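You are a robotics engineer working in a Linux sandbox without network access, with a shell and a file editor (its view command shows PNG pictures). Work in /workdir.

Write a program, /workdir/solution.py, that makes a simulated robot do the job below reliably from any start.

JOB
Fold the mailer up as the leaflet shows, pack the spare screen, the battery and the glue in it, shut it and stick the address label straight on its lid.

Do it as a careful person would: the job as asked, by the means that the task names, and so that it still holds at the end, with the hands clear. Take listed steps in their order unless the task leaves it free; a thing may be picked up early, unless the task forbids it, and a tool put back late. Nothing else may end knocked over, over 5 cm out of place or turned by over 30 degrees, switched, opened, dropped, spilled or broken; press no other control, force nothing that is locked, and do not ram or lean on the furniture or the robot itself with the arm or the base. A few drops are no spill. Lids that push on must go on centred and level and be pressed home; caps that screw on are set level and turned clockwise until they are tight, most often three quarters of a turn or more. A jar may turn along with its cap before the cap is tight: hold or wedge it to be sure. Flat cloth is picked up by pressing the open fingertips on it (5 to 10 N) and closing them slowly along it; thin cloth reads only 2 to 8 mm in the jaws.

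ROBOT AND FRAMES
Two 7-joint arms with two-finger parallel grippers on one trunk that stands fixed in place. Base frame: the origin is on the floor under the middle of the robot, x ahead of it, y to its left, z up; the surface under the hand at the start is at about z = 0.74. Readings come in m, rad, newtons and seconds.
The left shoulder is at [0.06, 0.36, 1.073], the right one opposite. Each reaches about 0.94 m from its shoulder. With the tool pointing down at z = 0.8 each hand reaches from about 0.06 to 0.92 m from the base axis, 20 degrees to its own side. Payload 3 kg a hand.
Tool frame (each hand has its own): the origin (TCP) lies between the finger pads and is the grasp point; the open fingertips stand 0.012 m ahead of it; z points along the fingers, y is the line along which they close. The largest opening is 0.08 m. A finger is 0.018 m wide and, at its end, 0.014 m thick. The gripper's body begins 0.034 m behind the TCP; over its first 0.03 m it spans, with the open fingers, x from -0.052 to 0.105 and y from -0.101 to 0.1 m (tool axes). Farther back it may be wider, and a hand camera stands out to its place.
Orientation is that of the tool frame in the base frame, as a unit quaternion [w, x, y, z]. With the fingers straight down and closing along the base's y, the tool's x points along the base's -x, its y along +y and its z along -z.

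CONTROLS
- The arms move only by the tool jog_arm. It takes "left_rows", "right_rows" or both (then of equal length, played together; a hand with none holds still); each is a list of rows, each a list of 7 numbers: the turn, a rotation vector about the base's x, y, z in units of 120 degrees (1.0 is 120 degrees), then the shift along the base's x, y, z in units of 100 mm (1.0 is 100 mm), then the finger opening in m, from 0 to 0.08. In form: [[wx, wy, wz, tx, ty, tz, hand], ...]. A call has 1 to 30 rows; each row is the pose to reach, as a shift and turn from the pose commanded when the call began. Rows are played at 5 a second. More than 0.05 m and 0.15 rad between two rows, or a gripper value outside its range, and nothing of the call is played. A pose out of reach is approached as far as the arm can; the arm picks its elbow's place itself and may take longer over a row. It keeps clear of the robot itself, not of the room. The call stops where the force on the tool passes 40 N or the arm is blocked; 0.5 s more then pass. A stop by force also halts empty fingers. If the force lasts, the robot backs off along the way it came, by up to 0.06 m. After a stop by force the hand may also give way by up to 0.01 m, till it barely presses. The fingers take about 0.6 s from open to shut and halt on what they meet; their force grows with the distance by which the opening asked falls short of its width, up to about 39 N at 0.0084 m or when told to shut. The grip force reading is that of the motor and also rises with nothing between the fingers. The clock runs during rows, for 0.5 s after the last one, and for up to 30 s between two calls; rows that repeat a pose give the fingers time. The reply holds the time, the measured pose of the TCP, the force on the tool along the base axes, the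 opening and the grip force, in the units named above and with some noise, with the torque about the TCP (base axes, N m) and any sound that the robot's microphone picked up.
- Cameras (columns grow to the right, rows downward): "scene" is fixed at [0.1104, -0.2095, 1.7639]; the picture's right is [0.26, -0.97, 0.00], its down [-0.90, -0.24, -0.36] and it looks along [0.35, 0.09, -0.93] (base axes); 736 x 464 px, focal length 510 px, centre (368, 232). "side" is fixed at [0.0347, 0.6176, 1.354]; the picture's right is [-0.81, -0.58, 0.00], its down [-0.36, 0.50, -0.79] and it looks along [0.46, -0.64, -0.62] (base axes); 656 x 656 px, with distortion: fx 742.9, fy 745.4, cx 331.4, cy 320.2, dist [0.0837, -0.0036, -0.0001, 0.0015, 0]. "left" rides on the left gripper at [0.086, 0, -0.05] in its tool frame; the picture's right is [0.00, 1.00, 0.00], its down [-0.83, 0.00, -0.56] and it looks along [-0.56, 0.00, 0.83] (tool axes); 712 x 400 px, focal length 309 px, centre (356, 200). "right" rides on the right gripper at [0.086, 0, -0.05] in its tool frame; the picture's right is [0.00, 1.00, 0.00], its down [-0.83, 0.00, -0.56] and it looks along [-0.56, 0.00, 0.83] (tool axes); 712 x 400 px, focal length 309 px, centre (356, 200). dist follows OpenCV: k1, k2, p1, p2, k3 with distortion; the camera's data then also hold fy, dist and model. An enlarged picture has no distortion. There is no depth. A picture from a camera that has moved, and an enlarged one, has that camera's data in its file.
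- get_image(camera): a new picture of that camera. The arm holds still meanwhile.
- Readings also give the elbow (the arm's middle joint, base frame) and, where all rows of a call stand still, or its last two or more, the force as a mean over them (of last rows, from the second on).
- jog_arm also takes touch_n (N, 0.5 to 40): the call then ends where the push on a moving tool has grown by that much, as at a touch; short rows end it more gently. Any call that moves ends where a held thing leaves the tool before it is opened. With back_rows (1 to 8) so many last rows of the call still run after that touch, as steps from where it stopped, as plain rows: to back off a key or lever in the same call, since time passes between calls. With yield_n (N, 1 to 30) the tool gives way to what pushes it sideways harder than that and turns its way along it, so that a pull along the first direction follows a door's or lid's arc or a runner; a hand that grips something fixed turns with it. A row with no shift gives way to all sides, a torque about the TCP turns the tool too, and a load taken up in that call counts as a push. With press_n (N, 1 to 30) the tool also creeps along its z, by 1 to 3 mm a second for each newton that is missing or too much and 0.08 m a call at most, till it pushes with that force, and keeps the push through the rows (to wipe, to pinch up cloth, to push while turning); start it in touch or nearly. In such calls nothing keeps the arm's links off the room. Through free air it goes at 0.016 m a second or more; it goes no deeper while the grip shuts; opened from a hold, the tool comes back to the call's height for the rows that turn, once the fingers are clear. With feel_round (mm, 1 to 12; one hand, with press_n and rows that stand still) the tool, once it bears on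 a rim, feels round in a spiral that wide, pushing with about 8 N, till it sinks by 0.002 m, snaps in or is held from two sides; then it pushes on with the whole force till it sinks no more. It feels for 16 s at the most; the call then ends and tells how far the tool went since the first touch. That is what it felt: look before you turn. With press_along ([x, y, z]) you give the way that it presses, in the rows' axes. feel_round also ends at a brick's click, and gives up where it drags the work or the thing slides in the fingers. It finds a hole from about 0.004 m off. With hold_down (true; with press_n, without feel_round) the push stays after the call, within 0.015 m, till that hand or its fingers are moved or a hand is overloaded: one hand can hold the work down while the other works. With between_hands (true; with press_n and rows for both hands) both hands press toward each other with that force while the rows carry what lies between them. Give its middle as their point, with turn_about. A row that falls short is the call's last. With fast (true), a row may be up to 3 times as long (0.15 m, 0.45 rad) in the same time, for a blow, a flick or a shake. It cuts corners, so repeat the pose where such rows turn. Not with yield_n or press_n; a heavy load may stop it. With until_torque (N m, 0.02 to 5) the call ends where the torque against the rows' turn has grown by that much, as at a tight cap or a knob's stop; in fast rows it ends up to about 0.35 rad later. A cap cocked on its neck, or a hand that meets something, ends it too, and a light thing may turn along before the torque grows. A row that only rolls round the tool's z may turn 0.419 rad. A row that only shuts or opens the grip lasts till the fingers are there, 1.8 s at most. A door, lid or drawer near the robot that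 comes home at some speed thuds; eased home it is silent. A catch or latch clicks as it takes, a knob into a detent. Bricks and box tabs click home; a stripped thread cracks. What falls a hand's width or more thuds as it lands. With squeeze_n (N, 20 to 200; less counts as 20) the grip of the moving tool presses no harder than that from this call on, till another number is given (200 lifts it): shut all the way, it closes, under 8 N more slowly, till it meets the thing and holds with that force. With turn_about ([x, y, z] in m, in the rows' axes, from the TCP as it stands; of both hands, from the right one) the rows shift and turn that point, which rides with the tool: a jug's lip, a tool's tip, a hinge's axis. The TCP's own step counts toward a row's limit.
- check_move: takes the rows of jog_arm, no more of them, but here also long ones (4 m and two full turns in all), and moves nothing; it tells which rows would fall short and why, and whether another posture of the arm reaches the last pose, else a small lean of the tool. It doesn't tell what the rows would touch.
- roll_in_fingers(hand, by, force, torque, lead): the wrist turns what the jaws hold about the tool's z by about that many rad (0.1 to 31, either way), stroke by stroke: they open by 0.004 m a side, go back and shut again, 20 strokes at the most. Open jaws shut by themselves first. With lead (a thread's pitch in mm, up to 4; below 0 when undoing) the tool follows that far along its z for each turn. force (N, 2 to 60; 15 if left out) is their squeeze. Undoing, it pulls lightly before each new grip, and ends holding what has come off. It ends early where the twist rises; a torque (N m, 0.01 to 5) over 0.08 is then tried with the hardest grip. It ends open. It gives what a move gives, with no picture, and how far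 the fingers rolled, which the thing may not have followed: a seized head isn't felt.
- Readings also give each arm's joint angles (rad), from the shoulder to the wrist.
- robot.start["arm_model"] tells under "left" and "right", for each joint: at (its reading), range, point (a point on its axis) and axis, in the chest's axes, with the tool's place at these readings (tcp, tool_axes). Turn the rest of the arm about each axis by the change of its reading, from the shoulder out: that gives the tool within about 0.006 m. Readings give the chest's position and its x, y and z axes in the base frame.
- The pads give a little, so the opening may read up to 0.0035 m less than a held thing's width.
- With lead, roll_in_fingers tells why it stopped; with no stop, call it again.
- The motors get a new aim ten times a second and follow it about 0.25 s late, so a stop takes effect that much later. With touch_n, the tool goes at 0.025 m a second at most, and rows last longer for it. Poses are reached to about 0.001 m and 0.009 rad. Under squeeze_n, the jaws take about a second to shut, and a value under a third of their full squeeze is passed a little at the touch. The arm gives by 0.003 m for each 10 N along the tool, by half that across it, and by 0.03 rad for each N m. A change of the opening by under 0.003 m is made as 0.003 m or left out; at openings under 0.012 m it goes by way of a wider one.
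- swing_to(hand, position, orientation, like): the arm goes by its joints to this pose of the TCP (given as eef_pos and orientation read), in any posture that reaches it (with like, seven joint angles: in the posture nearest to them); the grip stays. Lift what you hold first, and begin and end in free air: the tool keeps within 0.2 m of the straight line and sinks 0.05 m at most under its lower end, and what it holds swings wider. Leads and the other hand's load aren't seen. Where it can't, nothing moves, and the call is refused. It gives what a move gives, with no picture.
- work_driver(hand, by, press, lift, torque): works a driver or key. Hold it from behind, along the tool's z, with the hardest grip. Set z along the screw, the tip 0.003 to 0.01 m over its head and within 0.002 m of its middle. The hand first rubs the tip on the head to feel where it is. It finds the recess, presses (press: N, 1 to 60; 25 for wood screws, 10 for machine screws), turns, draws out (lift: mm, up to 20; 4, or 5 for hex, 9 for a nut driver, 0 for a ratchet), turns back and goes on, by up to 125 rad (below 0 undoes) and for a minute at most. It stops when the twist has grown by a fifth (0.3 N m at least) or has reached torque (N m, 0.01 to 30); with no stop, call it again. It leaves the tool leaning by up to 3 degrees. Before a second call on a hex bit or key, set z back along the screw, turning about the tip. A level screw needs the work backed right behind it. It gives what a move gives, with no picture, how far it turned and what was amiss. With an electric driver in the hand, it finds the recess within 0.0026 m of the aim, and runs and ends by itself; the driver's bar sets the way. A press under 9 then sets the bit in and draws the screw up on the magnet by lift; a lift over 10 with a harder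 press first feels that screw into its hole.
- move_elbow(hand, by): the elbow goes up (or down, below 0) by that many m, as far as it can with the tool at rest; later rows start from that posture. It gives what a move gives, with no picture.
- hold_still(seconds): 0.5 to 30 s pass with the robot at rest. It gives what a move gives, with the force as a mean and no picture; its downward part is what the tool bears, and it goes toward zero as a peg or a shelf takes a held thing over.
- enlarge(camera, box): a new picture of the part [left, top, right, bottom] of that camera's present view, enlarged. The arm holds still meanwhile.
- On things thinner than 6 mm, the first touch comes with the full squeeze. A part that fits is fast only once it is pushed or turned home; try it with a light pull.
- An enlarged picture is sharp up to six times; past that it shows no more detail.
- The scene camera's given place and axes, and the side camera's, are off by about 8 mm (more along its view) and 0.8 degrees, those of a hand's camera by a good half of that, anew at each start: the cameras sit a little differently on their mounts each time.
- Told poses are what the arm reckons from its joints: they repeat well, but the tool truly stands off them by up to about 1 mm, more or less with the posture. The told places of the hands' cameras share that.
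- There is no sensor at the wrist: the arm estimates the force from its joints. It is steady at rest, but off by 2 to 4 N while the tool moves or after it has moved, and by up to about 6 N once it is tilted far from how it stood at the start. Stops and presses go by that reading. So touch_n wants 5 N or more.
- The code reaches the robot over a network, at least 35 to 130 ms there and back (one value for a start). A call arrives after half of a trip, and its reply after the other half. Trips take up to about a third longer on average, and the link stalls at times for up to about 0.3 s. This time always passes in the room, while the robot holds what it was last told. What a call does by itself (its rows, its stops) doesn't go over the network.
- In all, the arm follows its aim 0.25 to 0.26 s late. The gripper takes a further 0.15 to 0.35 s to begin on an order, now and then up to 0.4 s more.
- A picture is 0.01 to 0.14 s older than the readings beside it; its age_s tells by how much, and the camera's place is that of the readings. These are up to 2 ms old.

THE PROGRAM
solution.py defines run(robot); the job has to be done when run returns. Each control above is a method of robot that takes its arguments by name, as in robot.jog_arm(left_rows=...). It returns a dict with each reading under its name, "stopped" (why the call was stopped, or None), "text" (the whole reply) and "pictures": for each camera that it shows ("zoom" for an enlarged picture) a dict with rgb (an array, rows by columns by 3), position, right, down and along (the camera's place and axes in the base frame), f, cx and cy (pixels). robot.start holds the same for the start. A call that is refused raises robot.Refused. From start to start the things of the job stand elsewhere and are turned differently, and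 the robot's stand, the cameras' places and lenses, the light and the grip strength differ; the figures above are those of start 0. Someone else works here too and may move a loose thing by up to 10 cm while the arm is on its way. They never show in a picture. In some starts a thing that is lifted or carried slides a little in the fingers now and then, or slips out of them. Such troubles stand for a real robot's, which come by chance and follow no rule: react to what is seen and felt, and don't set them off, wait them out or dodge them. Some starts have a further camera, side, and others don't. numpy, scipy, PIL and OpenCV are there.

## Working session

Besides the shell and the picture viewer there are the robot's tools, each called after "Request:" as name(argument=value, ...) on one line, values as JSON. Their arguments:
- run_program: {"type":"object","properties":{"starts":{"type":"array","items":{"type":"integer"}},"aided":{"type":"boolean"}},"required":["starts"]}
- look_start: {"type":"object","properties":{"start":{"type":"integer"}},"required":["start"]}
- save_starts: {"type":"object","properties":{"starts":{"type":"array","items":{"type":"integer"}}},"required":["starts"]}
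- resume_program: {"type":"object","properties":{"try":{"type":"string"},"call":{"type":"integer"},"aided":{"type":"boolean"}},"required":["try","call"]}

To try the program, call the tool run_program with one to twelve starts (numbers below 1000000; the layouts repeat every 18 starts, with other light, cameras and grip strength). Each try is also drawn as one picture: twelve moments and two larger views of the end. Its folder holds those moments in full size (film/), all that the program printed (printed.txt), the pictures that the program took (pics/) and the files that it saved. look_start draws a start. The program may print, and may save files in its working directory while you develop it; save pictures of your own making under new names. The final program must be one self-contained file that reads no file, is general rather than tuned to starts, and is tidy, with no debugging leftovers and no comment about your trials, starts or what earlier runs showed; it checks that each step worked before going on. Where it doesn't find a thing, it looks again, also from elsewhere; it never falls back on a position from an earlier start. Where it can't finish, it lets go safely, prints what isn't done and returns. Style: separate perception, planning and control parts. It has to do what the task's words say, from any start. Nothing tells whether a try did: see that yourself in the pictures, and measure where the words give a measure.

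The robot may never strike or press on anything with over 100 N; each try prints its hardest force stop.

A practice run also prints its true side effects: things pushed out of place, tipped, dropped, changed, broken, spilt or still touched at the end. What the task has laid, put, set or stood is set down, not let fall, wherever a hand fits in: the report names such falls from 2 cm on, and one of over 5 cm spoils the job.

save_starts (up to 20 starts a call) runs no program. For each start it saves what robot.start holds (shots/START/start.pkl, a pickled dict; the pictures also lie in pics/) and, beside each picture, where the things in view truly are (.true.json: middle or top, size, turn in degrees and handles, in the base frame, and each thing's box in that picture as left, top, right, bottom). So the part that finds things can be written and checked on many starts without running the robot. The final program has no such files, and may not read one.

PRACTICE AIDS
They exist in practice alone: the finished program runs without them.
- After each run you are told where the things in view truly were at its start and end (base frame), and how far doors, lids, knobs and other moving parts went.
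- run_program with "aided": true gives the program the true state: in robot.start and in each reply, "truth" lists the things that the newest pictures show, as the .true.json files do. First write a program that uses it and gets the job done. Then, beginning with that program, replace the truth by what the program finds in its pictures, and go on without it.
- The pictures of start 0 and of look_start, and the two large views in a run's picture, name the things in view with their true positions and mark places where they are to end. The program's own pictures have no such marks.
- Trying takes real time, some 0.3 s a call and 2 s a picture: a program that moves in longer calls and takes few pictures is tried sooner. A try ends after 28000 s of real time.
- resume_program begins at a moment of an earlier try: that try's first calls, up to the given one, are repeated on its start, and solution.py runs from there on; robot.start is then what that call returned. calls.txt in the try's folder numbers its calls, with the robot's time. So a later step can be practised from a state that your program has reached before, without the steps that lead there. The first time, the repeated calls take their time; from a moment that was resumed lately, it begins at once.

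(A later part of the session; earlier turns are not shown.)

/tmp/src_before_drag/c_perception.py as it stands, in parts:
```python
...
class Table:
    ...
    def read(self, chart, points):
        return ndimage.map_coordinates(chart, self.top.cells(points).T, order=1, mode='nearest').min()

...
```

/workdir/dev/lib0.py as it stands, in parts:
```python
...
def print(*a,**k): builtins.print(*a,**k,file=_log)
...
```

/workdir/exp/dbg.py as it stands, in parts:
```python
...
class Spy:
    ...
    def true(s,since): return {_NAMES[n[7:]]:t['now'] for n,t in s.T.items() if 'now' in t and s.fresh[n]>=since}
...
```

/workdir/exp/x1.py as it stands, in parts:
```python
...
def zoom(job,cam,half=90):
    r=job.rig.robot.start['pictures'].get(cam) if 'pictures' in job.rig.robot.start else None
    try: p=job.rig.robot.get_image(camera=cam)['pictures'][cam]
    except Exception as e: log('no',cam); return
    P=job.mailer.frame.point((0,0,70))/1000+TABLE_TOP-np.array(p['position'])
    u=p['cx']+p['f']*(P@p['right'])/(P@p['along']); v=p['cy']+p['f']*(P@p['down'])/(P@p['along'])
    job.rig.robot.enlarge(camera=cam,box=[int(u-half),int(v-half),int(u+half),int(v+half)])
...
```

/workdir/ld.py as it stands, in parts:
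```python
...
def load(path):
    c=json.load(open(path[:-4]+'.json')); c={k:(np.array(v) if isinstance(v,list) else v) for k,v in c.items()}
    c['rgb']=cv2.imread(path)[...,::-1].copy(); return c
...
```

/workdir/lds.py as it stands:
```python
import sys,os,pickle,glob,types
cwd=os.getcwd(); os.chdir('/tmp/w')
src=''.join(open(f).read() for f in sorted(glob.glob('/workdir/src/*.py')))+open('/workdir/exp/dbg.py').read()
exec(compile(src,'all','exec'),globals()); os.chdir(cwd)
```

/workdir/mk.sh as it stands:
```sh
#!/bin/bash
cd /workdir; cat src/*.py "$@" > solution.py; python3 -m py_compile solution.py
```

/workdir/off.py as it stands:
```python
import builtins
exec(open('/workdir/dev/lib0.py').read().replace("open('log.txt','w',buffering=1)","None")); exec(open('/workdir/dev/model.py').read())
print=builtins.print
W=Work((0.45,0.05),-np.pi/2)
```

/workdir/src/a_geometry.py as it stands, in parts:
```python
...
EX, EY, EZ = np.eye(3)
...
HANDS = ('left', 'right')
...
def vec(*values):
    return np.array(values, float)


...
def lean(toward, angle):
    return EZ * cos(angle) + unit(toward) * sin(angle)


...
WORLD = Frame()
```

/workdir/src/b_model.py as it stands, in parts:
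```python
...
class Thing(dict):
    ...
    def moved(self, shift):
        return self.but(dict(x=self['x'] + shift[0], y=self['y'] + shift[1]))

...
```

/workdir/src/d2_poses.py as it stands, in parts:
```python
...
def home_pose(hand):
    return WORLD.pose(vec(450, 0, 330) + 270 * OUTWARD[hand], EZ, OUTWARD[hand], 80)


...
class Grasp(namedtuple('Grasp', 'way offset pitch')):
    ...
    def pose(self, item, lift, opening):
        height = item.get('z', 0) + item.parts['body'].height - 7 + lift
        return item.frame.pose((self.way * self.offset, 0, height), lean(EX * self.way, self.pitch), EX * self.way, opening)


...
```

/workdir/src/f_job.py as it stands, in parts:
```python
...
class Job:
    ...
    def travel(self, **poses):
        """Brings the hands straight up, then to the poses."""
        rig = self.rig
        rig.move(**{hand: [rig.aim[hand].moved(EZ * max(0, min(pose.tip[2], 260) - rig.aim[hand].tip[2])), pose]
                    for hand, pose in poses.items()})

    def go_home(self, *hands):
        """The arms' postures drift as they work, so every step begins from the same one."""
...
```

```bash
cd /workdir; python3 exp/brief2.py | cut -c1-420; cat exp/brief2.py
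```

```text
== 244_start110 AGAIN fold_tuck@473; AGAIN carry_by_tuck@493; AGAIN fold_wing left@509 | 2 laid [-2.  1.] -0.1 | The mailer is folded, packed, shut and labelled.
== 244_start111  | 3 laid [ 1. -1.] -0.0 | The mailer is folded, packed, shut and labelled.
== 244_start112 rim 41/75; {#409 look 480,16,-88 s0.91 err -0,4,1 F=91 B=89 LID=0(0) Low=57(52) Ltop=54(41) Liw=60(75) Lfe=96(88) Row=88(90) Rtop=91(87) Riw=90(92) Rbe=96(89) |F25}; AGAIN lock_sides@409; AGAIN press_lining_home left@409 | 2 laid [-2.  1.] 0.6 | The mailer is folded, packed, shut and labelled.
== 244_start113  | 2 laid [1. 1.] -0.4 | The mailer is folded, packed, shut and labelled.
== 244_start114  | 3 laid [ 3. -1.] 1.0 | The mailer is folded, packed, shut and labelled.
== 244_start115  | 2 laid [-2.  1.] 0.1 | The mailer is folded, packed, shut and labelled.
== 244_start128 withdraw#576; AGAIN pack glue@588; withdraw#603; AGAIN pack glue@615; #620 glue moved 171 | 3 laid [ 1. -2.] 0.7 | The mailer is folded, packed, shut and labelled.
== 244_start129 withdraw#57; #64 battery moved 86; AGAIN carry_by_tuck@245 | 2 laid [-1.  2.] -0.2 | The mailer is folded, packed, shut and labelled.
== 244_start130  | 3 laid [ 1. -1.] 0.5 | The mailer is folded, packed, shut and labelled.
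== 244_start131  | 2 laid [-5.  0.] -2.1 | The mailer is folded, packed, shut and labelled.
== 244_start132  | 2 laid [ 1. -1.] 0.3 | The mailer is folded, packed, shut and labelled.
== 244_start133 withdraw#17; withdraw#34; #41 battery moved 90 | 2 laid [-3.  2.] 0.1 | The mailer is folded, packed, shut and labelled.
import sys,re,glob,os,collections
N=sys.argv[1] if len(sys.argv)>1 else os.path.basename(sorted(glob.glob('/workdir/runs/*'))[-1])[:3]
for R in sorted(glob.glob(f'/workdir/runs/{N}_start*')):
    out=[]; cnt=collections.Counter(); last=0
    for l in open(R+'/log.txt'):
        l=l.strip(); m=re.match(r'#(\d+) (\w+)(.*)',l)
        if m and m[2]=='look':
            F=int(re.search(r'\|F(\d+)',l)[1]); e=re.search(r'err (\S+)',l); s=float(re.search(r' s(\d\.\d+)',l)[1]); g=re.search(r'gap\((-?\d+)',l); last=m[1]
            if F>36 or (g and int(g[1])<10) or 'tilt' in l or s<0.66 or (e and max(abs(int(v)) for v in e[1].split(','))>3) or any(abs(int(a)-int(b))>20 for a,b in re.findall(r'=(-?\d+)\((-?\d+)\)',l)): out.append('{'+l+'}')
        elif m and m[2]=='STOP':
            if 'left the tool' not in l and 'changed by as' not in l: out.append('[STOP'+m[1]+re.sub(r'stopped in |the force on the tool | hand','',m[3])[:40]+']')
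        elif m and m[2]=='withdraw': out.append('withdraw#'+m[1])
        elif m and m[2] not in('heard','fold','press_wall_down','raise_sides','set_down','set_aside'):
            k=m[2]+m[3]; cnt[k]+=1
            if cnt[k]>(4 if 'corners' in k else 1): out.append(f'AGAIN {k}@{last}')
        elif l.startswith('rim') and int(l[4:].split('/')[0])<84: out.append(l)
        elif l.startswith('laid'): laid=l; cnt['laid']+=1
        elif l.startswith('located') and int(re.search(r'moved (\d+)',l)[1])>30: out.append(l.split(' err')[0][8:])
        elif 'out of reach' in l: out.append(l[:90])
    print('==',os.path.basename(R),'; '.join(out),'|',cnt['laid'],laid if cnt['laid'] else '','|',open(R+"/printed.txt").read().strip().split("\n")[-1][:60])
```

```bash
cd /workdir; grep -A14 -m1 "fold_tuck" runs/244_start110/log.txt | cut -c1-220; echo; grep -A10 -m1 "fold_tuck" runs/237_start121/log.txt | cut -c1-220; echo; grep -A8 -m1 "fold_tuck" runs/237_start116/log.txt | cut -c1-220; echo;  grep -A22 -m1 "pack glue" runs/244_start128/log.txt | cut -c1-220; ls runs/244_start110/*.pkl | tr '\n' ' ' | sed 's/runs.244_start110.//g' | cut -c1-400
```

```text
#435 fold_tuck
#455 look 505,43,-88 s0.94 err 2,2,1 LID=-65(-63) T=60(61) Rbe=96(89) |F19
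#455 fold_wing left
#473 look 506,47,-88 s0.92 err 2,2,-0 LID=-46(-42) Lwing=37(37) Rbe=96(89) |F22
#473 fold_tuck
#493 look 507,52,-88 s0.93 err 3,3,0 LID=-63(-61) T=60(61) Rbe=96(89) |F18
#493 carry_by_tuck
#509 look 490,29,-90 s0.94 err 1,3,0 Rbe=96(89) |F4
#509 fold_wing left
#526 look 491,33,-89 s0.93 err 2,3,-0 LID=-64(-62) Lwing=98(94) Rbe=96(89) |F18 in 0.00,0.00,0.00
#526 fold_wing right
#543 look 491,34,-89 s0.92 err 2,3,0 LID=-64(-62) Rbe=96(89) Rwing=95(93) |F19 in 0.00,0.00,0.00
#543 pack spare screen
#573 look 492,35,-89 s0.77 err 2,3,1 Rbe=96(89) |F4 in 0.64,0.00,0.09
#573 pack battery

#395 fold_tuck
#415 look 488,98,-89 s0.94 err 3,2,0 LID=-66(-64) T=59(61) Rbe=96(89) |F18
#415 fold_wing left
#433 look 489,102,-88 s0.91 err 3,2,-0 LID=-45(-41) Lwing=39(38) Rbe=96(89) |F21
#433 fold_tuck
#453 look 490,106,-88 s0.94 err 3,2,-0 LID=-65(-62) T=60(61) Rbe=96(89) |F18
#453 carry_by_tuck
#469 look 470,88,-90 s0.94 err 3,2,0 Rbe=96(89) |F4
#469 fold_wing left
#486 look 470,92,-89 s0.93 err 3,2,1 LID=-65(-62) Lwing=98(92) Rbe=96(89) |F18 in 0.00,0.00,0.00
#486 fold_wing right

#392 fold_tuck
#412 look 442,3,-90 s0.94 err 1,-3,-1 LID=-66(-65) T=60(62) |F20
#412 fold_wing left
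#429 look 443,1,-90 s0.93 err 1,-3,-0 LID=-65(-64) Lwing=94(89) |F20 in 0.00,0.00,0.00
#429 fold_wing right
#446 look 442,-4,-92 s0.92 err 1,-3,-1 LID=-53(-53) Rwing=31(31) |F27 in 0.00,0.00,0.00
#446 fold_wing right
#463 look 442,-7,-92 s0.92 err 1,-3,-0 LID=-62(-62) Rwing=92(89) |F20 in 0.00,0.00,0.00
#463 pack spare screen

#561 pack glue
  #575 STOP stopped in row 1 (left hand): the held thing left the tool; the commanded pose is now the measured one
#576 withdraw
#588 look 513,53,-86 s0.76 err 1,2,1 Rbe=97(89) |F2 in 0.17,0.57,0.07
#588 pack glue
  #603 STOP stopped in row 11 (left hand): the held thing left the tool; the commanded pose is now the measured one
#603 withdraw
#615 look 513,53,-87 s0.76 err 1,2,0 Rbe=97(89) |F3 in 0.17,0.57,0.07
#615 pack glue
located #620 glue moved 171 err [-2.  2.  1.]
#645 look 513,53,-86 s0.75 err 1,2,1 Rbe=97(89) |F2 in 0.13,0.13,0.76
#645 shut_lid
#669 look 514,53,-87 s0.94 err 1,-0,0 LID=87(92) T=89(88) Rbe=97(89) |F18
#669 stick_label
#669 peel_label
laid [0. 2.] -1.4
laid [-0.  0.] 0.3
#717 look 513,54,-86 s0.72 err 0,1,1 Rbe=97(89) |F14
laid [ 1. -2.] 0.7
#717 press_label
#736 look 511,50,-86 s0.72 err 1,0,0 LID=86(92) Rbe=97(89) |F3
state103.pkl state121.pkl state150.pkl state167.pkl state183.pkl state199.pkl state219.pkl state238.pkl state255.pkl state275.pkl state291.pkl state311.pkl state327.pkl state341.pkl state357.pkl state377.pkl state435.pkl state455.pkl state473.pkl state493.pkl state509.pkl state526.pkl state543.pkl state573.pkl state605.pkl state635.pkl state659.pkl state7.pkl state702.pkl state721.pkl state77.pkl 
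```

View /workdir/runs/244_start131/film.png

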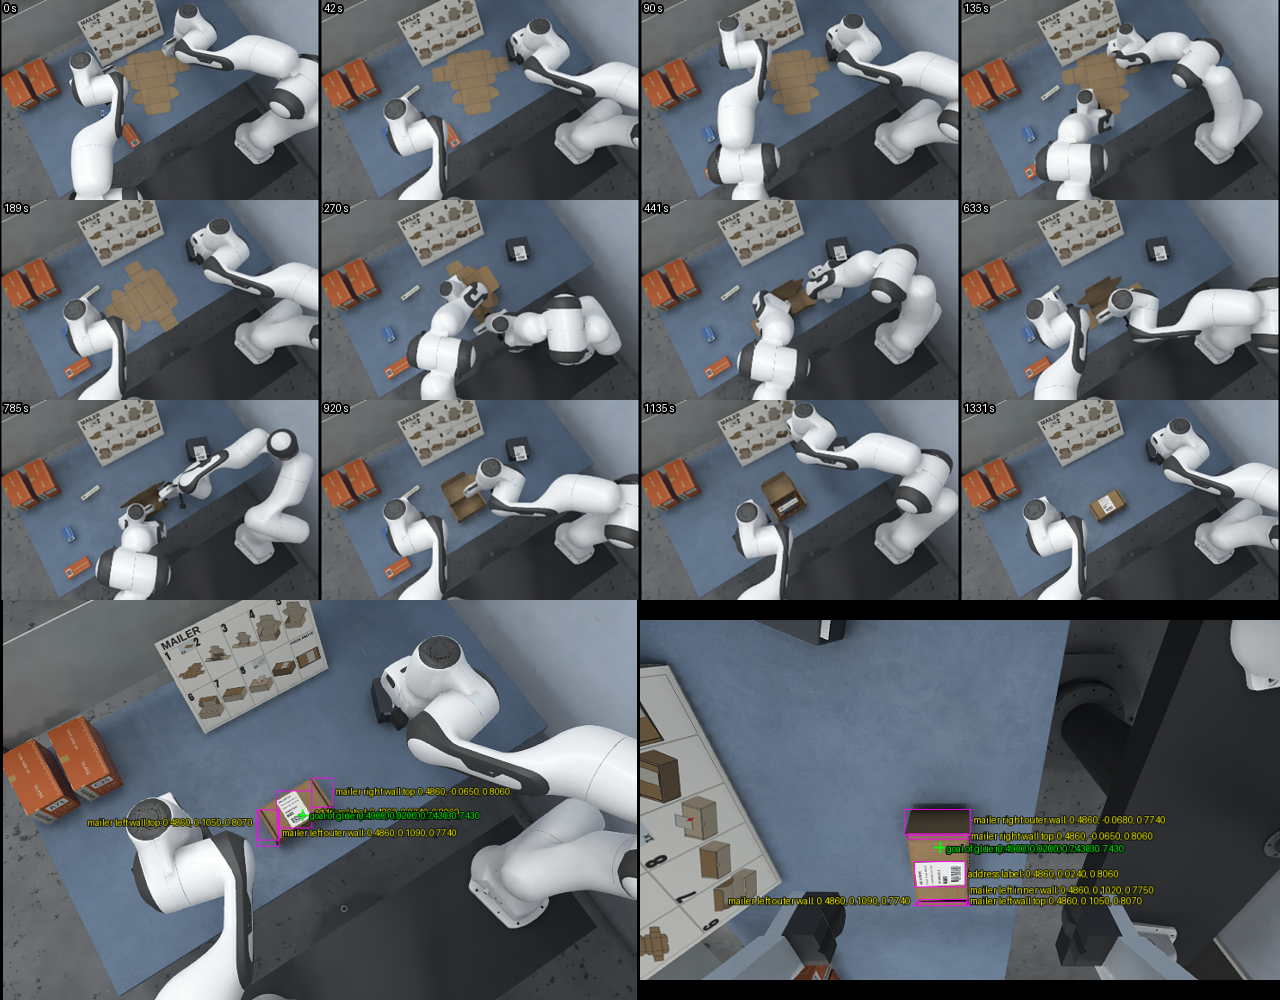

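```bash
cd /workdir; cat exp/ends.py; python3 exp/ends.py 244; ls pics dev | head -60; python3 - <<'EOT'
import json,glob
f=sorted(glob.glob('/workdir/shots/0/pics/*true.json'))[0]
for t in json.load(open(f)):
    if any(k in t['name'] for k in('label','leaflet')) or t['name']=='mailer lid': print(t)
EOT
```

```text
import sys,glob,os,numpy as np,cv2
from PIL import Image
# for each try of a run: the look before the lid is shut, and the last look
run=sys.argv[1]; ims=[]
for F in sorted(glob.glob(f'/workdir/runs/{run}_start*'),key=lambda f:int(f.split('start')[-1])):
    fs=[f for f in sorted(glob.glob(F+'/pics/*_right.png'),key=lambda f:int(os.path.basename(f).split('_')[0]))]
    row=[]
    for f in (fs[-10],fs[-1]):
        im=np.array(Image.open(f).convert('RGB'))[20:330,170:540]; row.append(im)
    im=np.ascontiguousarray(np.hstack(row)); cv2.putText(im,F.split('start')[-1],(5,25),0,0.9,(255,255,0),2); ims.append(im)
ims+= [ims[0]*0]*(len(ims)%2)
Image.fromarray(np.vstack([np.hstack(ims[i:i+2]) for i in range(0,len(ims),2)])).save('/tmp/m.png')
dev:
e1.py
e10.py
e11.py
e12.py
e13.py
e14.py
e15.py
e16.py
e17.py
e18.py
e2.py
e3.py
e4.py
e5.py
e6.py
e7.py
e8.py
e9.py
lib0.py
model.py
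w1.py
w10.py
w11.py
w12.py
w13.py
w14.py
w2.py
w3.py
w4.py
w5.py
w6.py
w7.py
w8.py
w9.py
x1.py
x2.py
x3.py
x4.py
x5.py
y0.py
y1.py
y2.py
z1.py
z2.py
z3.py
z4.py
z5.py
z6.py
z7.py
z8.py
z9.py

pics:
m.png
m2.png
rect.png
scene_a.png
scene_b.pngTraceback (most recent call last):
  File "<stdin>", line 4, in <module>
  File "<stdin>", line 4, in <genexpr>
TypeError: string indices must be integers, not 'str'
```

```bash
cd /workdir; cat > exp/r1.py <<'EOT'
def run(robot):
    job=Job(robot); job.go_home(*HANDS)
    robot.get_image(camera='scene')
    robot.enlarge(camera='scene',box=[170,0,400,150])
EOT
./mk.sh exp/r1.py; python3 - <<'EOT'
import json,glob
f=sorted(glob.glob('/workdir/shots/0/pics/*true.json'))[0]
print(str(json.load(open(f)))[:100])
for f in sorted(glob.glob('/workdir/shots/0/pics/*true.json')):
  d=json.load(open(f))
  for t in (d if isinstance(d,list) else d.get('things',[])):
    if any(k in t['name'] for k in('label','leaflet')) or t['name']=='mailer lid': print(t)
EOT
ls runs/00* -d | head; ls runs/001*/pics | head
```

```text
{'time_s': 0.0, 'things': [{'name': 'mailer', 'centre': [0.383, -0.259, 0.741], 'size': [0.176, 0.09
{'name': 'address label', 'centre': [0.559, -0.475, 0.815], 'size': [0.06, 0.085, 0.0], 'yaw': -72.0, 'tilt': 0, 'foot_top_z': [0.814, 0.816]}
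{'name': 'mailer lid', 'centre': [0.542, -0.228, 0.741], 'moves': 'turns', 'axis': [0.19, -0.98, 0.0], 'pivot': [0.495, -0.237, 0.741], 'now': -0.0, 'shut_open': [90.0, 0.0], 'box': [11, 95, 186, 194]}
{'name': 'label feeder', 'centre': [0.598, -0.463, 0.777], 'size': [0.12, 0.118, 0.075], 'yaw': -72.0, 'tilt': 0, 'foot_top_z': [0.74, 0.815], 'box': [0, 202, 12, 222]}
{'name': 'address label', 'centre': [0.559, -0.475, 0.815], 'size': [0.06, 0.085, 0.0], 'yaw': -72.0, 'tilt': 0, 'foot_top_z': [0.814, 0.816], 'box': [61, 55, 205, 184]}
{'name': 'mailer lid', 'centre': [0.542, -0.228, 0.741], 'moves': 'turns', 'axis': [0.19, -0.98, 0.0], 'pivot': [0.495, -0.237, 0.741], 'now': -0.0, 'shut_open': [90.0, 0.0], 'box': [354, 1, 544, 142]}
{'name': 'label feeder', 'centre': [0.598, -0.463, 0.777], 'size': [0.12, 0.118, 0.075], 'yaw': -72.0, 'tilt': 0, 'foot_top_z': [0.74, 0.815], 'box': [67, 68, 285, 238]}
{'name': 'address label', 'centre': [0.559, -0.475, 0.815], 'size': [0.06, 0.085, 0.0], 'yaw': -72.0, 'tilt': 0, 'foot_top_z': [0.814, 0.816]}
{'name': 'mailer lid', 'centre': [0.542, -0.228, 0.741], 'moves': 'turns', 'axis': [0.19, -0.98, 0.0], 'pivot': [0.495, -0.237, 0.741], 'now': -0.0, 'shut_open': [90.0, 0.0], 'box': [386, 199, 460, 245]}
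{'name': 'label feeder', 'centre': [0.598, -0.463, 0.777], 'size': [0.12, 0.118, 0.075], 'yaw': -72.0, 'tilt': 0, 'foot_top_z': [0.74, 0.815]}
{'name': 'address label', 'centre': [0.559, -0.475, 0.815], 'size': [0.06, 0.085, 0.0], 'yaw': -72.0, 'tilt': 0, 'foot_top_z': [0.814, 0.816], 'box': [419, 128, 474, 150]}
{'name': 'mailer lid', 'centre': [0.542, -0.228, 0.741], 'moves': 'turns', 'axis': [0.19, -0.98, 0.0], 'pivot': [0.495, -0.237, 0.741], 'now': -0.0, 'shut_open': [90.0, 0.0], 'box': [327, 213, 421, 276]}
{'name': 'label feeder', 'centre': [0.598, -0.463, 0.777], 'size': [0.12, 0.118, 0.075], 'yaw': -72.0, 'tilt': 0, 'foot_top_z': [0.74, 0.815], 'box': [380, 119, 463, 195]}
runs/002_start13
runs/003_start0
runs/004_start1
runs/005_start1
runs/006_start1
runs/007_start1
runs/008_start1
runs/009_start1ls: cannot access 'runs/001*/pics': No such file or directory
```

Request:
run_program(starts=[131], aided=true)

```text
start 131: the program ran to its end; ended at 8 s after 6 calls; force stops 0; side effects: none; picture: runs/245_start131/film.png
truly, at the start (base frame, m): mailer middle [0.67, -0.112, 0.741], turned 68.0 degrees; spare screen middle [0.399, 0.184, 0.748], turned -177.0 degrees; mailer inside top [0.666, -0.111, 0.743], turned 68.0 degrees; battery middle [0.572, 0.224, 0.748], turned 61.0 degrees; glue middle [0.724, 0.252, 0.749], turned 98.0 degrees; address label middle [0.579, -0.385, 0.815], turned -112.0 degrees; mailer left wall top middle [0.611, -0.257, 0.741], turned to -0.0 degrees (shut 90.0, open 0.0); mailer left outer wall middle [0.625, -0.224, 0.741], turned to -0.0 degrees (shut 90.0, open 0.0); mailer left inner wall middle [0.598, -0.29, 0.741], turned to -0.0 degrees (shut 90.0, open 0.0); mailer left back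 ear middle [0.556, -0.181, 0.741], turned to 0.0 degrees (shut 90.0, open 0.0); label feeder middle [0.616, -0.4, 0.777], turned -112.0 degrees; mailer left front ear middle [0.704, -0.241, 0.741], turned to -0.0 degrees (shut 90.0, open 0.0); mailer left lid wing middle [0.483, -0.145, 0.741], turned to 0.0 degrees (shut 90.0, open 0.0); mailer back wall middle [0.594, -0.081, 0.741], turned to -0.0 degrees (shut 90.0, open 0.0); mailer front wall middle [0.745, -0.142, 0.741], turned to 0.0 degrees (shut 90.0, open 0.0); mailer lid middle [0.52, -0.051, 0.741], turned to -0.0 degrees (shut 90.0, open 0.0)
truly, at the end (base frame, m): mailer middle [0.67, -0.112, 0.741], turned 68.0 degrees; spare screen middle [0.399, 0.184, 0.748], turned -177.0 degrees; mailer inside top [0.666, -0.111, 0.743], turned 68.0 degrees; battery middle [0.572, 0.224, 0.748], turned 61.0 degrees; glue middle [0.724, 0.252, 0.749], turned 98.0 degrees; address label middle [0.579, -0.385, 0.815], turned -112.0 degrees; mailer left lid wing middle [0.483, -0.145, 0.741], turned to 0.0 degrees (shut 90.0, open 0.0); mailer left back ear middle [0.556, -0.181, 0.741], turned to 0.0 degrees (shut 90.0, open 0.0); mailer left inner wall middle [0.598, -0.29, 0.741], turned to -0.0 degrees (shut 90.0, open 0.0); label feeder middle [0.616, -0.4, 0.777], turned -112.0 degrees; mailer left wall top middle [0.611, -0.257, 0.741], turned to -0.0 degrees (shut 90.0, open 0.0); mailer left outer wall middle [0.625, -0.224, 0.741], turned to -0.0 degrees (shut 90.0, open 0.0); mailer lid middle [0.52, -0.051, 0.741], turned to -0.0 degrees (shut 90.0, open 0.0); mailer back wall middle [0.594, -0.081, 0.741], turned to -0.0 degrees (shut 90.0, open 0.0); mailer tuck flap middle [0.45, -0.023, 0.741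], turned to -0.0 degrees (shut 90.0, open 0.0); mailer right lid wing middle [0.559, 0.042, 0.741], turned to 0.0 degrees (shut 90.0, open 0.0)
truly, parts that move: mailer left wall top turns from 90 (shut) to 0 (open) degrees: -0 at the start, -0 to -0 on the way, -0 at the end; mailer left outer wall turns from 90 (shut) to 0 (open) degrees: -0 at the start, -0 to -0 on the way, -0 at the end; mailer left inner wall turns from 90 (shut) to 0 (open) degrees: -0 at the start, -0 to -0 on the way, -0 at the end; mailer left back ear turns from 90 (shut) to 0 (open) degrees: 0 at the start, 0 to 0 on the way, 0 at the end; mailer left front ear turns from 90 (shut) to 0 (open) degrees: -0 at the start, -0 to -0 on the way, -0 at the end; mailer left lid wing turns from 90 (shut) to 0 (open) degrees: 0 at the start, 0 to 0 on the way, 0 at the end; mailer back wall turns from 90 (shut) to 0 (open) degrees: -0 at the start, -0 to -0 on the way, -0 at the end; mailer front wall turns from 90 (shut) to 0 (open) degrees: 0 at the start, 0 to 0 on the way, 0 at the end
```

```bash
cd /workdir; d=runs/$(ls runs | grep -E '^[0-9]' | tail -1); ls $d/pics; python3 -c "
from PIL import Image; import glob
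im=Image.open(glob.glob('$d/pics/*zoom.png')[0]); im.resize((im.width*2,im.height*2),Image.LANCZOS).save('/tmp/m2.png')"
```

```text
000_left.json
000_left.png
000_right.json
000_right.png
000_scene.json
000_scene.png
000_side.json
000_side.png
006_scene.json
006_scene.png
007_zoom.json
007_zoom.png
```

View /tmp/m2.png

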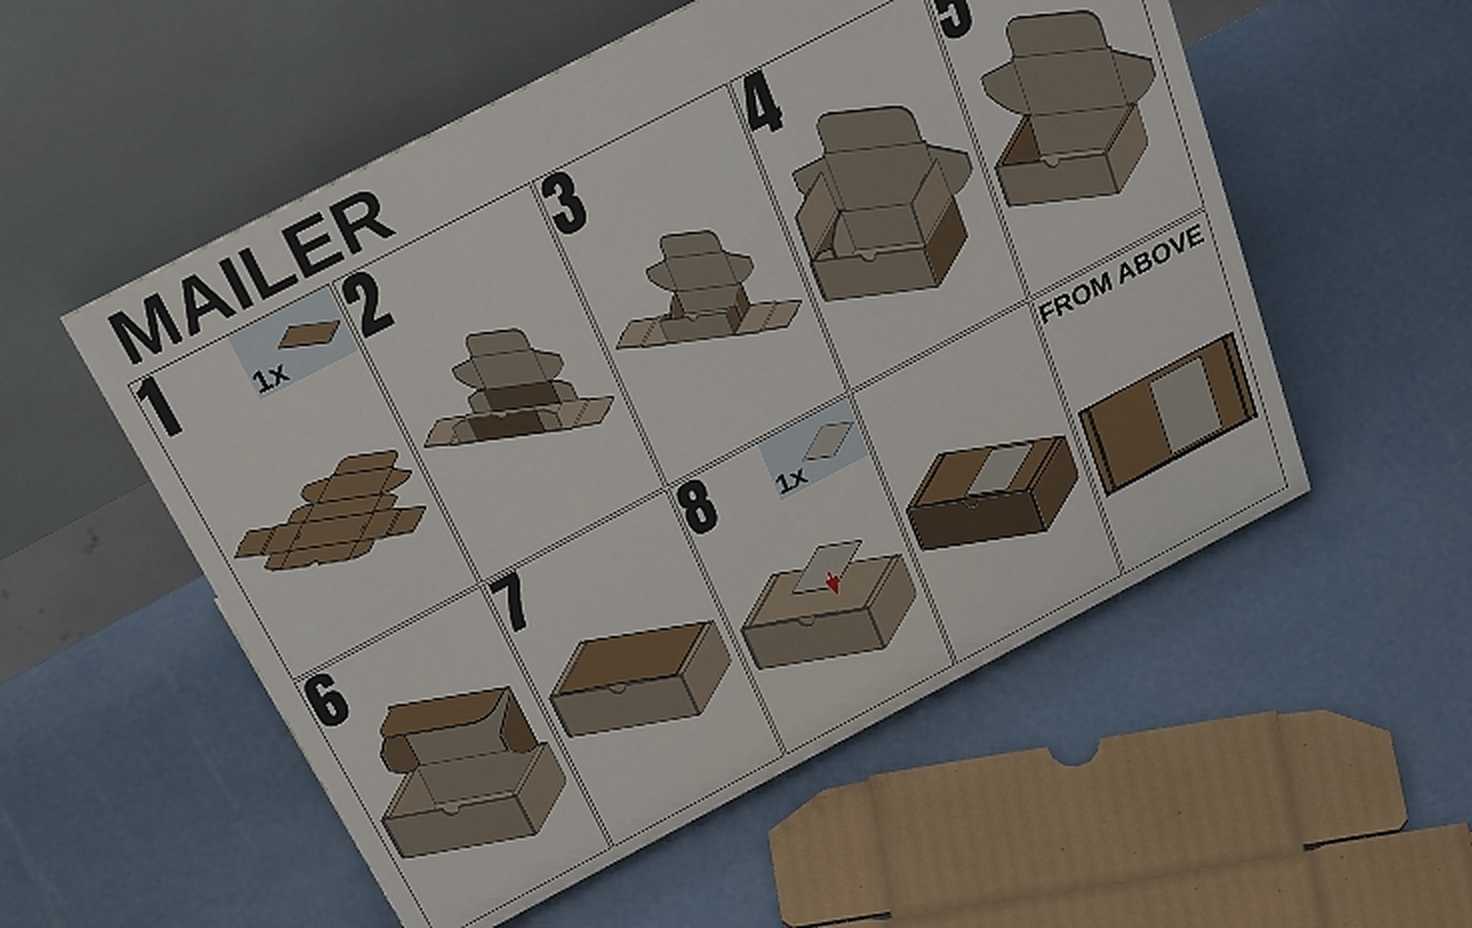

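```bash
cd /workdir; python3 - <<'EOT'
exec(open('/workdir/exp/off.py').read())
import glob,re
# the leaflet, rectified from whichever existing picture shows its last panel largest
def leaflet_truth(k):
    for f in glob.glob(f'/workdir/shots/*/pics/*scene.true.json'):
        n=int(f.split('/')[3])
        if n%18==k:
            for t in json.load(open(f))['things']:
                if 'leaflet' in t['name']: return t
for k in range(18): print(k,leaflet_truth(k) and {a:b for a,b in leaflet_truth(k).items() if a in('centre','size','yaw','tilt')})
EOT
```

```text
0 None
1 None
2 None
3 None
4 None
5 None
6 None
7 None
8 {'centre': [0.794, -0.222, 0.873], 'size': [0.42, 0.193, 0.265], 'yaw': -92.0, 'tilt': 0}
9 None
10 {'centre': [0.84, -0.047, 0.873], 'size': [0.42, 0.193, 0.265], 'yaw': -86.0, 'tilt': 0}
11 None
12 None
13 None
14 None
15 None
16 None
17 None
```

```bash
cd /workdir; cat > exp/r1.py <<'EOT'
def run(robot):
    job=Job(robot); job.go_home(*HANDS)
    job.travel(left=home_pose('left').moved(vec(-120,120,0)),right=WORLD.pose((480,-100,300),lean(-EX,35),EX*-1,80))
    robot.get_image(camera='right')
    p=robot.get_image(camera='scene')['pictures']['scene']
    def px(P):
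        P=np.array(P)-p['position']; return p['cx']+p['f']*(P@p['right'])/(P@p['along']),p['cy']+p['f']*(P@p['down'])/(P@p['along'])
    for y in (0.05,-0.25):
        u,v=px((0.84,y,0.82)); u=int(np.clip(u,90,640)); v=int(np.clip(v,58,400))
        robot.enlarge(camera='scene',box=[u-90,v-57,u+90,v+57])
EOT
sed -i 's/,right=WORLD.pose((480,-100,300),lean(-EX,35),EX\*-1,80))/,right=home_pose("right").moved(vec(-120,-120,0)))/' exp/r1.py; ./mk.sh exp/r1.py
```

```text
(no output)
```

Request:
run_program(starts=[0,8,10,15], aided=true)

```text
start 0: the program ran to its end; ended at 11 s after 9 calls; force stops 0; side effects: none; picture: runs/246_start0/film.png
truly, at the start (base frame, m): mailer middle [0.383, -0.259, 0.741], turned -79.0 degrees; spare screen middle [0.617, 0.084, 0.748], turned 152.0 degrees; mailer inside top [0.387, -0.258, 0.743], turned -79.0 degrees; battery middle [0.368, 0.312, 0.748], turned -76.0 degrees; glue middle [0.512, 0.228, 0.749], turned -170.0 degrees; address label middle [0.559, -0.475, 0.815], turned -72.0 degrees; mailer right lid wing middle [0.56, -0.327, 0.741], turned to 0.0 degrees (shut 90.0, open 0.0); mailer right back ear middle [0.482, -0.348, 0.741], turned to 0.0 degrees (shut 90.0, open 0.0); mailer lid middle [0.542, -0.228, 0.741], turned to -0.0 degrees (shut 90.0, open 0.0); label feeder middle [0.598, -0.463, 0.777], turned -72.0 degrees; mailer tuck flap middle [0.616, -0.214, 0.741], turned to -0.0 degrees (shut 90.0, open 0.0); mailer back wall middle [0.463, -0.243, 0.741], turned to -0.0 degrees (shut 90.0, open 0.0); mailer right outer wall middle [0.406, -0.378, 0.741], turned to -0.0 degrees (shut 90.0, open 0.0); mailer right wall top middle [0.413, -0.413, 0.741], turned to -0.0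 degrees (shut 90.0, open 0.0); mailer left lid wing middle [0.522, -0.13, 0.741], turned to 0.0 degrees (shut 90.0, open 0.0); mailer right inner wall middle [0.419, -0.447, 0.741], turned to -0.0 degrees (shut 90.0, open 0.0)
truly, at the end (base frame, m): mailer middle [0.383, -0.259, 0.741], turned -79.0 degrees; spare screen middle [0.617, 0.084, 0.748], turned 152.0 degrees; mailer inside top [0.387, -0.258, 0.743], turned -79.0 degrees; battery middle [0.368, 0.312, 0.748], turned -76.0 degrees; glue middle [0.512, 0.228, 0.749], turned -170.0 degrees; address label middle [0.559, -0.475, 0.815], turned -72.0 degrees; mailer right front ear middle [0.325, -0.378, 0.741], turned to -0.0 degrees (shut 90.0, open 0.0); mailer right outer wall middle [0.406, -0.378, 0.741], turned to -0.0 degrees (shut 90.0, open 0.0); mailer right wall top middle [0.413, -0.413, 0.741], turned to -0.0 degrees (shut 90.0, open 0.0); mailer right inner wall middle [0.419, -0.447, 0.741], turned to -0.0 degrees (shut 90.0, open 0.0); mailer front wall middle [0.303, -0.274, 0.741], turned to 0.0 degrees (shut 90.0, open 0.0); mailer right back ear middle [0.482, -0.348, 0.741], turned to 0.0 degrees (shut 90.0, open 0.0); mailer back wall middle [0.463, -0.243, 0.741], turned to -0.0 degrees (shut 90.0, open 0.0); mailer left front ear middle [0.284, -0.169, 0.741], turned to -0.0 degrees (shut 90.0, open 0.0); label feeder middle [0.598, -0.463, 0.777], turned -72.0 degrees; mailer right lid wing middle [0.56, -0.327, 0.741], turned to 0.0 degrees (shut 90.0, open 0.0)
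truly, parts that move: mailer right lid wing turns from 90 (shut) to 0 (open) degrees: 0 at the start, 0 to 0 on the way, 0 at the end; mailer right back ear turns from 90 (shut) to 0 (open) degrees: 0 at the start, 0 to 0 on the way, 0 at the end; mailer lid turns from 90 (shut) to 0 (open) degrees: -0 at the start, -0 to -0 on the way, -0 at the end; mailer tuck flap turns from 90 (shut) to 0 (open) degrees: -0 at the start, -0 to -0 on the way, -0 at the end; mailer back wall turns from 90 (shut) to 0 (open) degrees: -0 at the start, -0 to -0 on the way, -0 at the end; mailer right outer wall turns from 90 (shut) to 0 (open) degrees: -0 at the start, -0 to -0 on the way, -0 at the end; mailer right wall top turns from 90 (shut) to 0 (open) degrees: -0 at the start, -0 to -0 on the way, -0 at the end; mailer left lid wing turns from 90 (shut) to 0 (open) degrees: 0 at the start, 0 to 0 on the way, 0 at the end

start 8: the program ran to its end; ended at 10 s after 9 calls; force stops 0; side effects: none; picture: runs/246_start8/film.png
truly, at the start (base frame, m): mailer middle [0.467, -0.15, 0.741], turned -29.0 degrees; spare screen middle [0.279, 0.196, 0.748], turned 94.0 degrees; mailer inside top [0.469, -0.147, 0.743], turned -29.0 degrees; battery middle [0.417, 0.206, 0.748], turned 31.0 degrees; glue middle [0.527, 0.197, 0.749], turned -110.0 degrees; address label middle [0.402, -0.449, 0.815], turned -104.0 degrees; mailer right front ear middle [0.522, -0.271, 0.741], turned to -0.0 degrees (shut 90.0, open 0.0); mailer front wall middle [0.428, -0.222, 0.741], turned to 0.0 degrees (shut 90.0, open 0.0); mailer right outer wall middle [0.573, -0.208, 0.741], turned to -0.0 degrees (shut 90.0, open 0.0); mailer tuck flap middle [0.58, 0.058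, 0.741], turned to -0.0 degrees (shut 90.0, open 0.0); sealed ampelvo carton middle [0.817, 0.335, 0.791], turned -92.0 degrees; mailer right wall top middle [0.604, -0.225, 0.741], turned to -0.0 degrees (shut 90.0, open 0.0); mailer right inner wall middle [0.635, -0.242, 0.741], turned to -0.0 degrees (shut 90.0, open 0.0); mailer right back ear middle [0.598, -0.131, 0.741], turned to 0.0 degrees (shut 90.0, open 0.0); mailer back wall middle [0.506, -0.079, 0.741], turned to -0.0 degrees (shut 90.0, open 0.0); label feeder middle [0.442, -0.459, 0.777], turned -104.0 degrees
truly, at the end (base frame, m): mailer middle [0.467, -0.15, 0.741], turned -29.0 degrees; spare screen middle [0.279, 0.196, 0.748], turned 94.0 degrees; mailer inside top [0.469, -0.147, 0.743], turned -29.0 degrees; battery middle [0.417, 0.206, 0.748], turned 31.0 degrees; glue middle [0.527, 0.197, 0.749], turned -110.0 degrees; address label middle [0.402, -0.449, 0.815], turned -104.0 degrees; label feeder middle [0.442, -0.459, 0.777], turned -104.0 degrees; mailer front wall middle [0.428, -0.222, 0.741], turned to 0.0 degrees (shut 90.0, open 0.0); mailer left front ear middle [0.335, -0.17, 0.741], turned to -0.0 degrees (shut 90.0, open 0.0); mailer right front ear middle [0.522, -0.271, 0.741], turned to -0.0 degrees (shut 90.0, open 0.0)
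truly, parts that move: mailer right front ear turns from 90 (shut) to 0 (open) degrees: -0 at the start, -0 to -0 on the way, -0 at the end; mailer front wall turns from 90 (shut) to 0 (open) degrees: 0 at the start, 0 to 0 on the way, 0 at the end; mailer right outer wall turns from 90 (shut) to 0 (open) degrees: -0 at the start, -0 to -0 on the way, -0 at the end; mailer tuck flap turns from 90 (shut) to 0 (open) degrees: -0 at the start, -0 to -0 on the way, -0 at the end; mailer right wall top turns from 90 (shut) to 0 (open) degrees: -0 at the start, -0 to -0 on the way, -0 at the end; mailer right inner wall turns from 90 (shut) to 0 (open) degrees: -0 at the start, -0 to -0 on the way, -0 at the end; mailer right back ear turns from 90 (shut) to 0 (open) degrees: 0 at the start, 0 to 0 on the way, 0 at the end; mailer back wall turns from 90 (shut) to 0 (open) degrees: -0 at the start, -0 to -0 on the way, -0 at the end

start 10: the program ran to its end; ended at 10 s after 9 calls; force stops 0; side effects: none; picture: runs/246_start10/film.png
truly, at the start (base frame, m): mailer middle [0.455, 0.001, 0.741], turned -151.0 degrees; spare screen middle [0.39, 0.249, 0.748], turned -26.0 degrees; mailer inside top [0.457, -0.002, 0.743], turned -151.0 degrees; battery middle [0.448, 0.439, 0.748], turned 153.0 degrees; glue middle [0.692, 0.268, 0.749], turned -177.0 degrees; address label middle [0.389, -0.336, 0.815], turned -65.0 degrees; mailer leaflet middle [0.84, -0.047, 0.873], turned -86.0 degrees; mailer left lid wing middle [0.621, -0.092, 0.741], turned to 0.0 degrees (shut 90.0, open 0.0); mailer left front ear middle [0.51, 0.123, 0.741], turned to -0.0 degrees (shut 90.0, open 0.0); mailer tuck flap middle [0.569, -0.207, 0.741], turned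 to -0.0 degrees (shut 90.0, open 0.0); mailer lid middle [0.533, -0.14, 0.741], turned to -0.0 degrees (shut 90.0, open 0.0); mailer left back ear middle [0.587, -0.018, 0.741], turned to 0.0 degrees (shut 90.0, open 0.0); mailer back wall middle [0.495, -0.07, 0.741], turned to -0.0 degrees (shut 90.0, open 0.0); mailer front wall middle [0.416, 0.073, 0.741], turned to 0.0 degrees (shut 90.0, open 0.0); mailer left inner wall middle [0.624, 0.093, 0.741], turned to -0.0 degrees (shut 90.0, open 0.0); mailer left outer wall middle [0.562, 0.059, 0.741], turned to -0.0 degrees (shut 90.0, open 0.0)
truly, at the end (base frame, m): mailer middle [0.455, 0.001, 0.741], turned -151.0 degrees; spare screen middle [0.39, 0.249, 0.748], turned -26.0 degrees; mailer inside top [0.457, -0.002, 0.743], turned -151.0 degrees; battery middle [0.448, 0.439, 0.748], turned 153.0 degrees; glue middle [0.692, 0.268, 0.749], turned -177.0 degrees; address label middle [0.389, -0.336, 0.815], turned -65.0 degrees; label feeder middle [0.426, -0.319, 0.777], turned -65.0 degrees; mailer right lid wing middle [0.444, -0.188, 0.741], turned to 0.0 degrees (shut 90.0, open 0.0); mailer right back ear middle [0.4, -0.12, 0.741], turned to 0.0 degrees (shut 90.0, open 0.0)
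truly, parts that move: mailer left lid wing turns from 90 (shut) to 0 (open) degrees: 0 at the start, 0 to 0 on the way, 0 at the end; mailer left front ear turns from 90 (shut) to 0 (open) degrees: -0 at the start, -0 to -0 on the way, -0 at the end; mailer tuck flap turns from 90 (shut) to 0 (open) degrees: -0 at the start, -0 to -0 on the way, -0 at the end; mailer lid turns from 90 (shut) to 0 (open) degrees: -0 at the start, -0 to -0 on the way, -0 at the end; mailer left back ear turns from 90 (shut) to 0 (open) degrees: 0 at the start, 0 to 0 on the way, 0 at the end; mailer back wall turns from 90 (shut) to 0 (open) degrees: -0 at the start, -0 to -0 on the way, -0 at the end; mailer front wall turns from 90 (shut) to 0 (open) degrees: 0 at the start, 0 to 0 on the way, 0 at the end; mailer left inner wall turns from 90 (shut) to 0 (open) degrees: -0 at the start, -0 to -0 on the way, -0 at the end

start 15: the program ran to its end; ended at 10 s after 9 calls; force stops 0; side effects: none; picture: runs/246_start15/film.png
truly, at the start (base frame, m): mailer middle [0.611, 0.008, 0.741], turned 71.0 degrees; spare screen middle [0.547, 0.543, 0.748], turned -43.0 degrees; mailer inside top [0.607, 0.01, 0.743], turned 71.0 degrees; battery middle [0.782, 0.215, 0.748], turned -11.0 degrees; glue middle [0.699, 0.396, 0.749], turned -160.0 degrees; address label middle [0.587, -0.315, 0.815], turned -112.0 degrees; mailer left inner wall middle [0.547, -0.173, 0.741], turned to -0.0 degrees (shut 90.0, open 0.0); mailer left wall top middle [0.559, -0.14, 0.741], turned to -0.0 degrees (shut 90.0, open 0.0); mailer left outer wall middle [0.571, -0.106, 0.741], turned to -0.0 degrees (shut 90.0, open 0.0); mailer left back ear middle [0.5, -0.066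, 0.741], turned to 0.0 degrees (shut 90.0, open 0.0); mailer left front ear middle [0.651, -0.119, 0.741], turned to -0.0 degrees (shut 90.0, open 0.0); mailer left lid wing middle [0.426, -0.033, 0.741], turned to 0.0 degrees (shut 90.0, open 0.0); label feeder middle [0.625, -0.33, 0.777], turned -112.0 degrees; mailer back wall middle [0.534, 0.035, 0.741], turned to -0.0 degrees (shut 90.0, open 0.0); mailer right lid wing middle [0.493, 0.157, 0.741], turned to 0.0 degrees (shut 90.0, open 0.0); mailer right back ear middle [0.571, 0.135, 0.741], turned to 0.0 degrees (shut 90.0, open 0.0)
truly, at the end (base frame, m): mailer middle [0.611, 0.008, 0.741], turned 71.0 degrees; spare screen middle [0.547, 0.543, 0.748], turned -43.0 degrees; mailer inside top [0.607, 0.01, 0.743], turned 71.0 degrees; battery middle [0.782, 0.215, 0.748], turned -11.0 degrees; glue middle [0.699, 0.396, 0.749], turned -160.0 degrees; address label middle [0.587, -0.315, 0.815], turned -112.0 degrees; label feeder middle [0.625, -0.33, 0.777], turned -112.0 degrees; mailer right lid wing middle [0.493, 0.157, 0.741], turned to 0.0 degrees (shut 90.0, open 0.0)
truly, parts that move: mailer left inner wall turns from 90 (shut) to 0 (open) degrees: -0 at the start, -0 to -0 on the way, -0 at the end; mailer left wall top turns from 90 (shut) to 0 (open) degrees: -0 at the start, -0 to -0 on the way, -0 at the end; mailer left outer wall turns from 90 (shut) to 0 (open) degrees: -0 at the start, -0 to -0 on the way, -0 at the end; mailer left back ear turns from 90 (shut) to 0 (open) degrees: 0 at the start, 0 to 0 on the way, 0 at the end; mailer left front ear turns from 90 (shut) to 0 (open) degrees: -0 at the start, -0 to -0 on the way, -0 at the end; mailer left lid wing turns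 from 90 (shut) to 0 (open) degrees: 0 at the start, 0 to 0 on the way, 0 at the end; mailer back wall turns from 90 (shut) to 0 (open) degrees: -0 at the start, -0 to -0 on the way, -0 at the end; mailer right lid wing turns from 90 (shut) to 0 (open) degrees: 0 at the start, 0 to 0 on the way, 0 at the end
```

```bash
cd /workdir; python3 - <<'EOT'
from PIL import Image; import glob,numpy as np
rows=[np.hstack([np.array(Image.open(f).convert('RGB')) for f in sorted(glob.glob(d+'/pics/*zoom.png'))]) for d in sorted(glob.glob('runs/246_*'))]
Image.fromarray(np.vstack(rows)).save('/tmp/m2.png')
EOT
```

```text
(no output)
```

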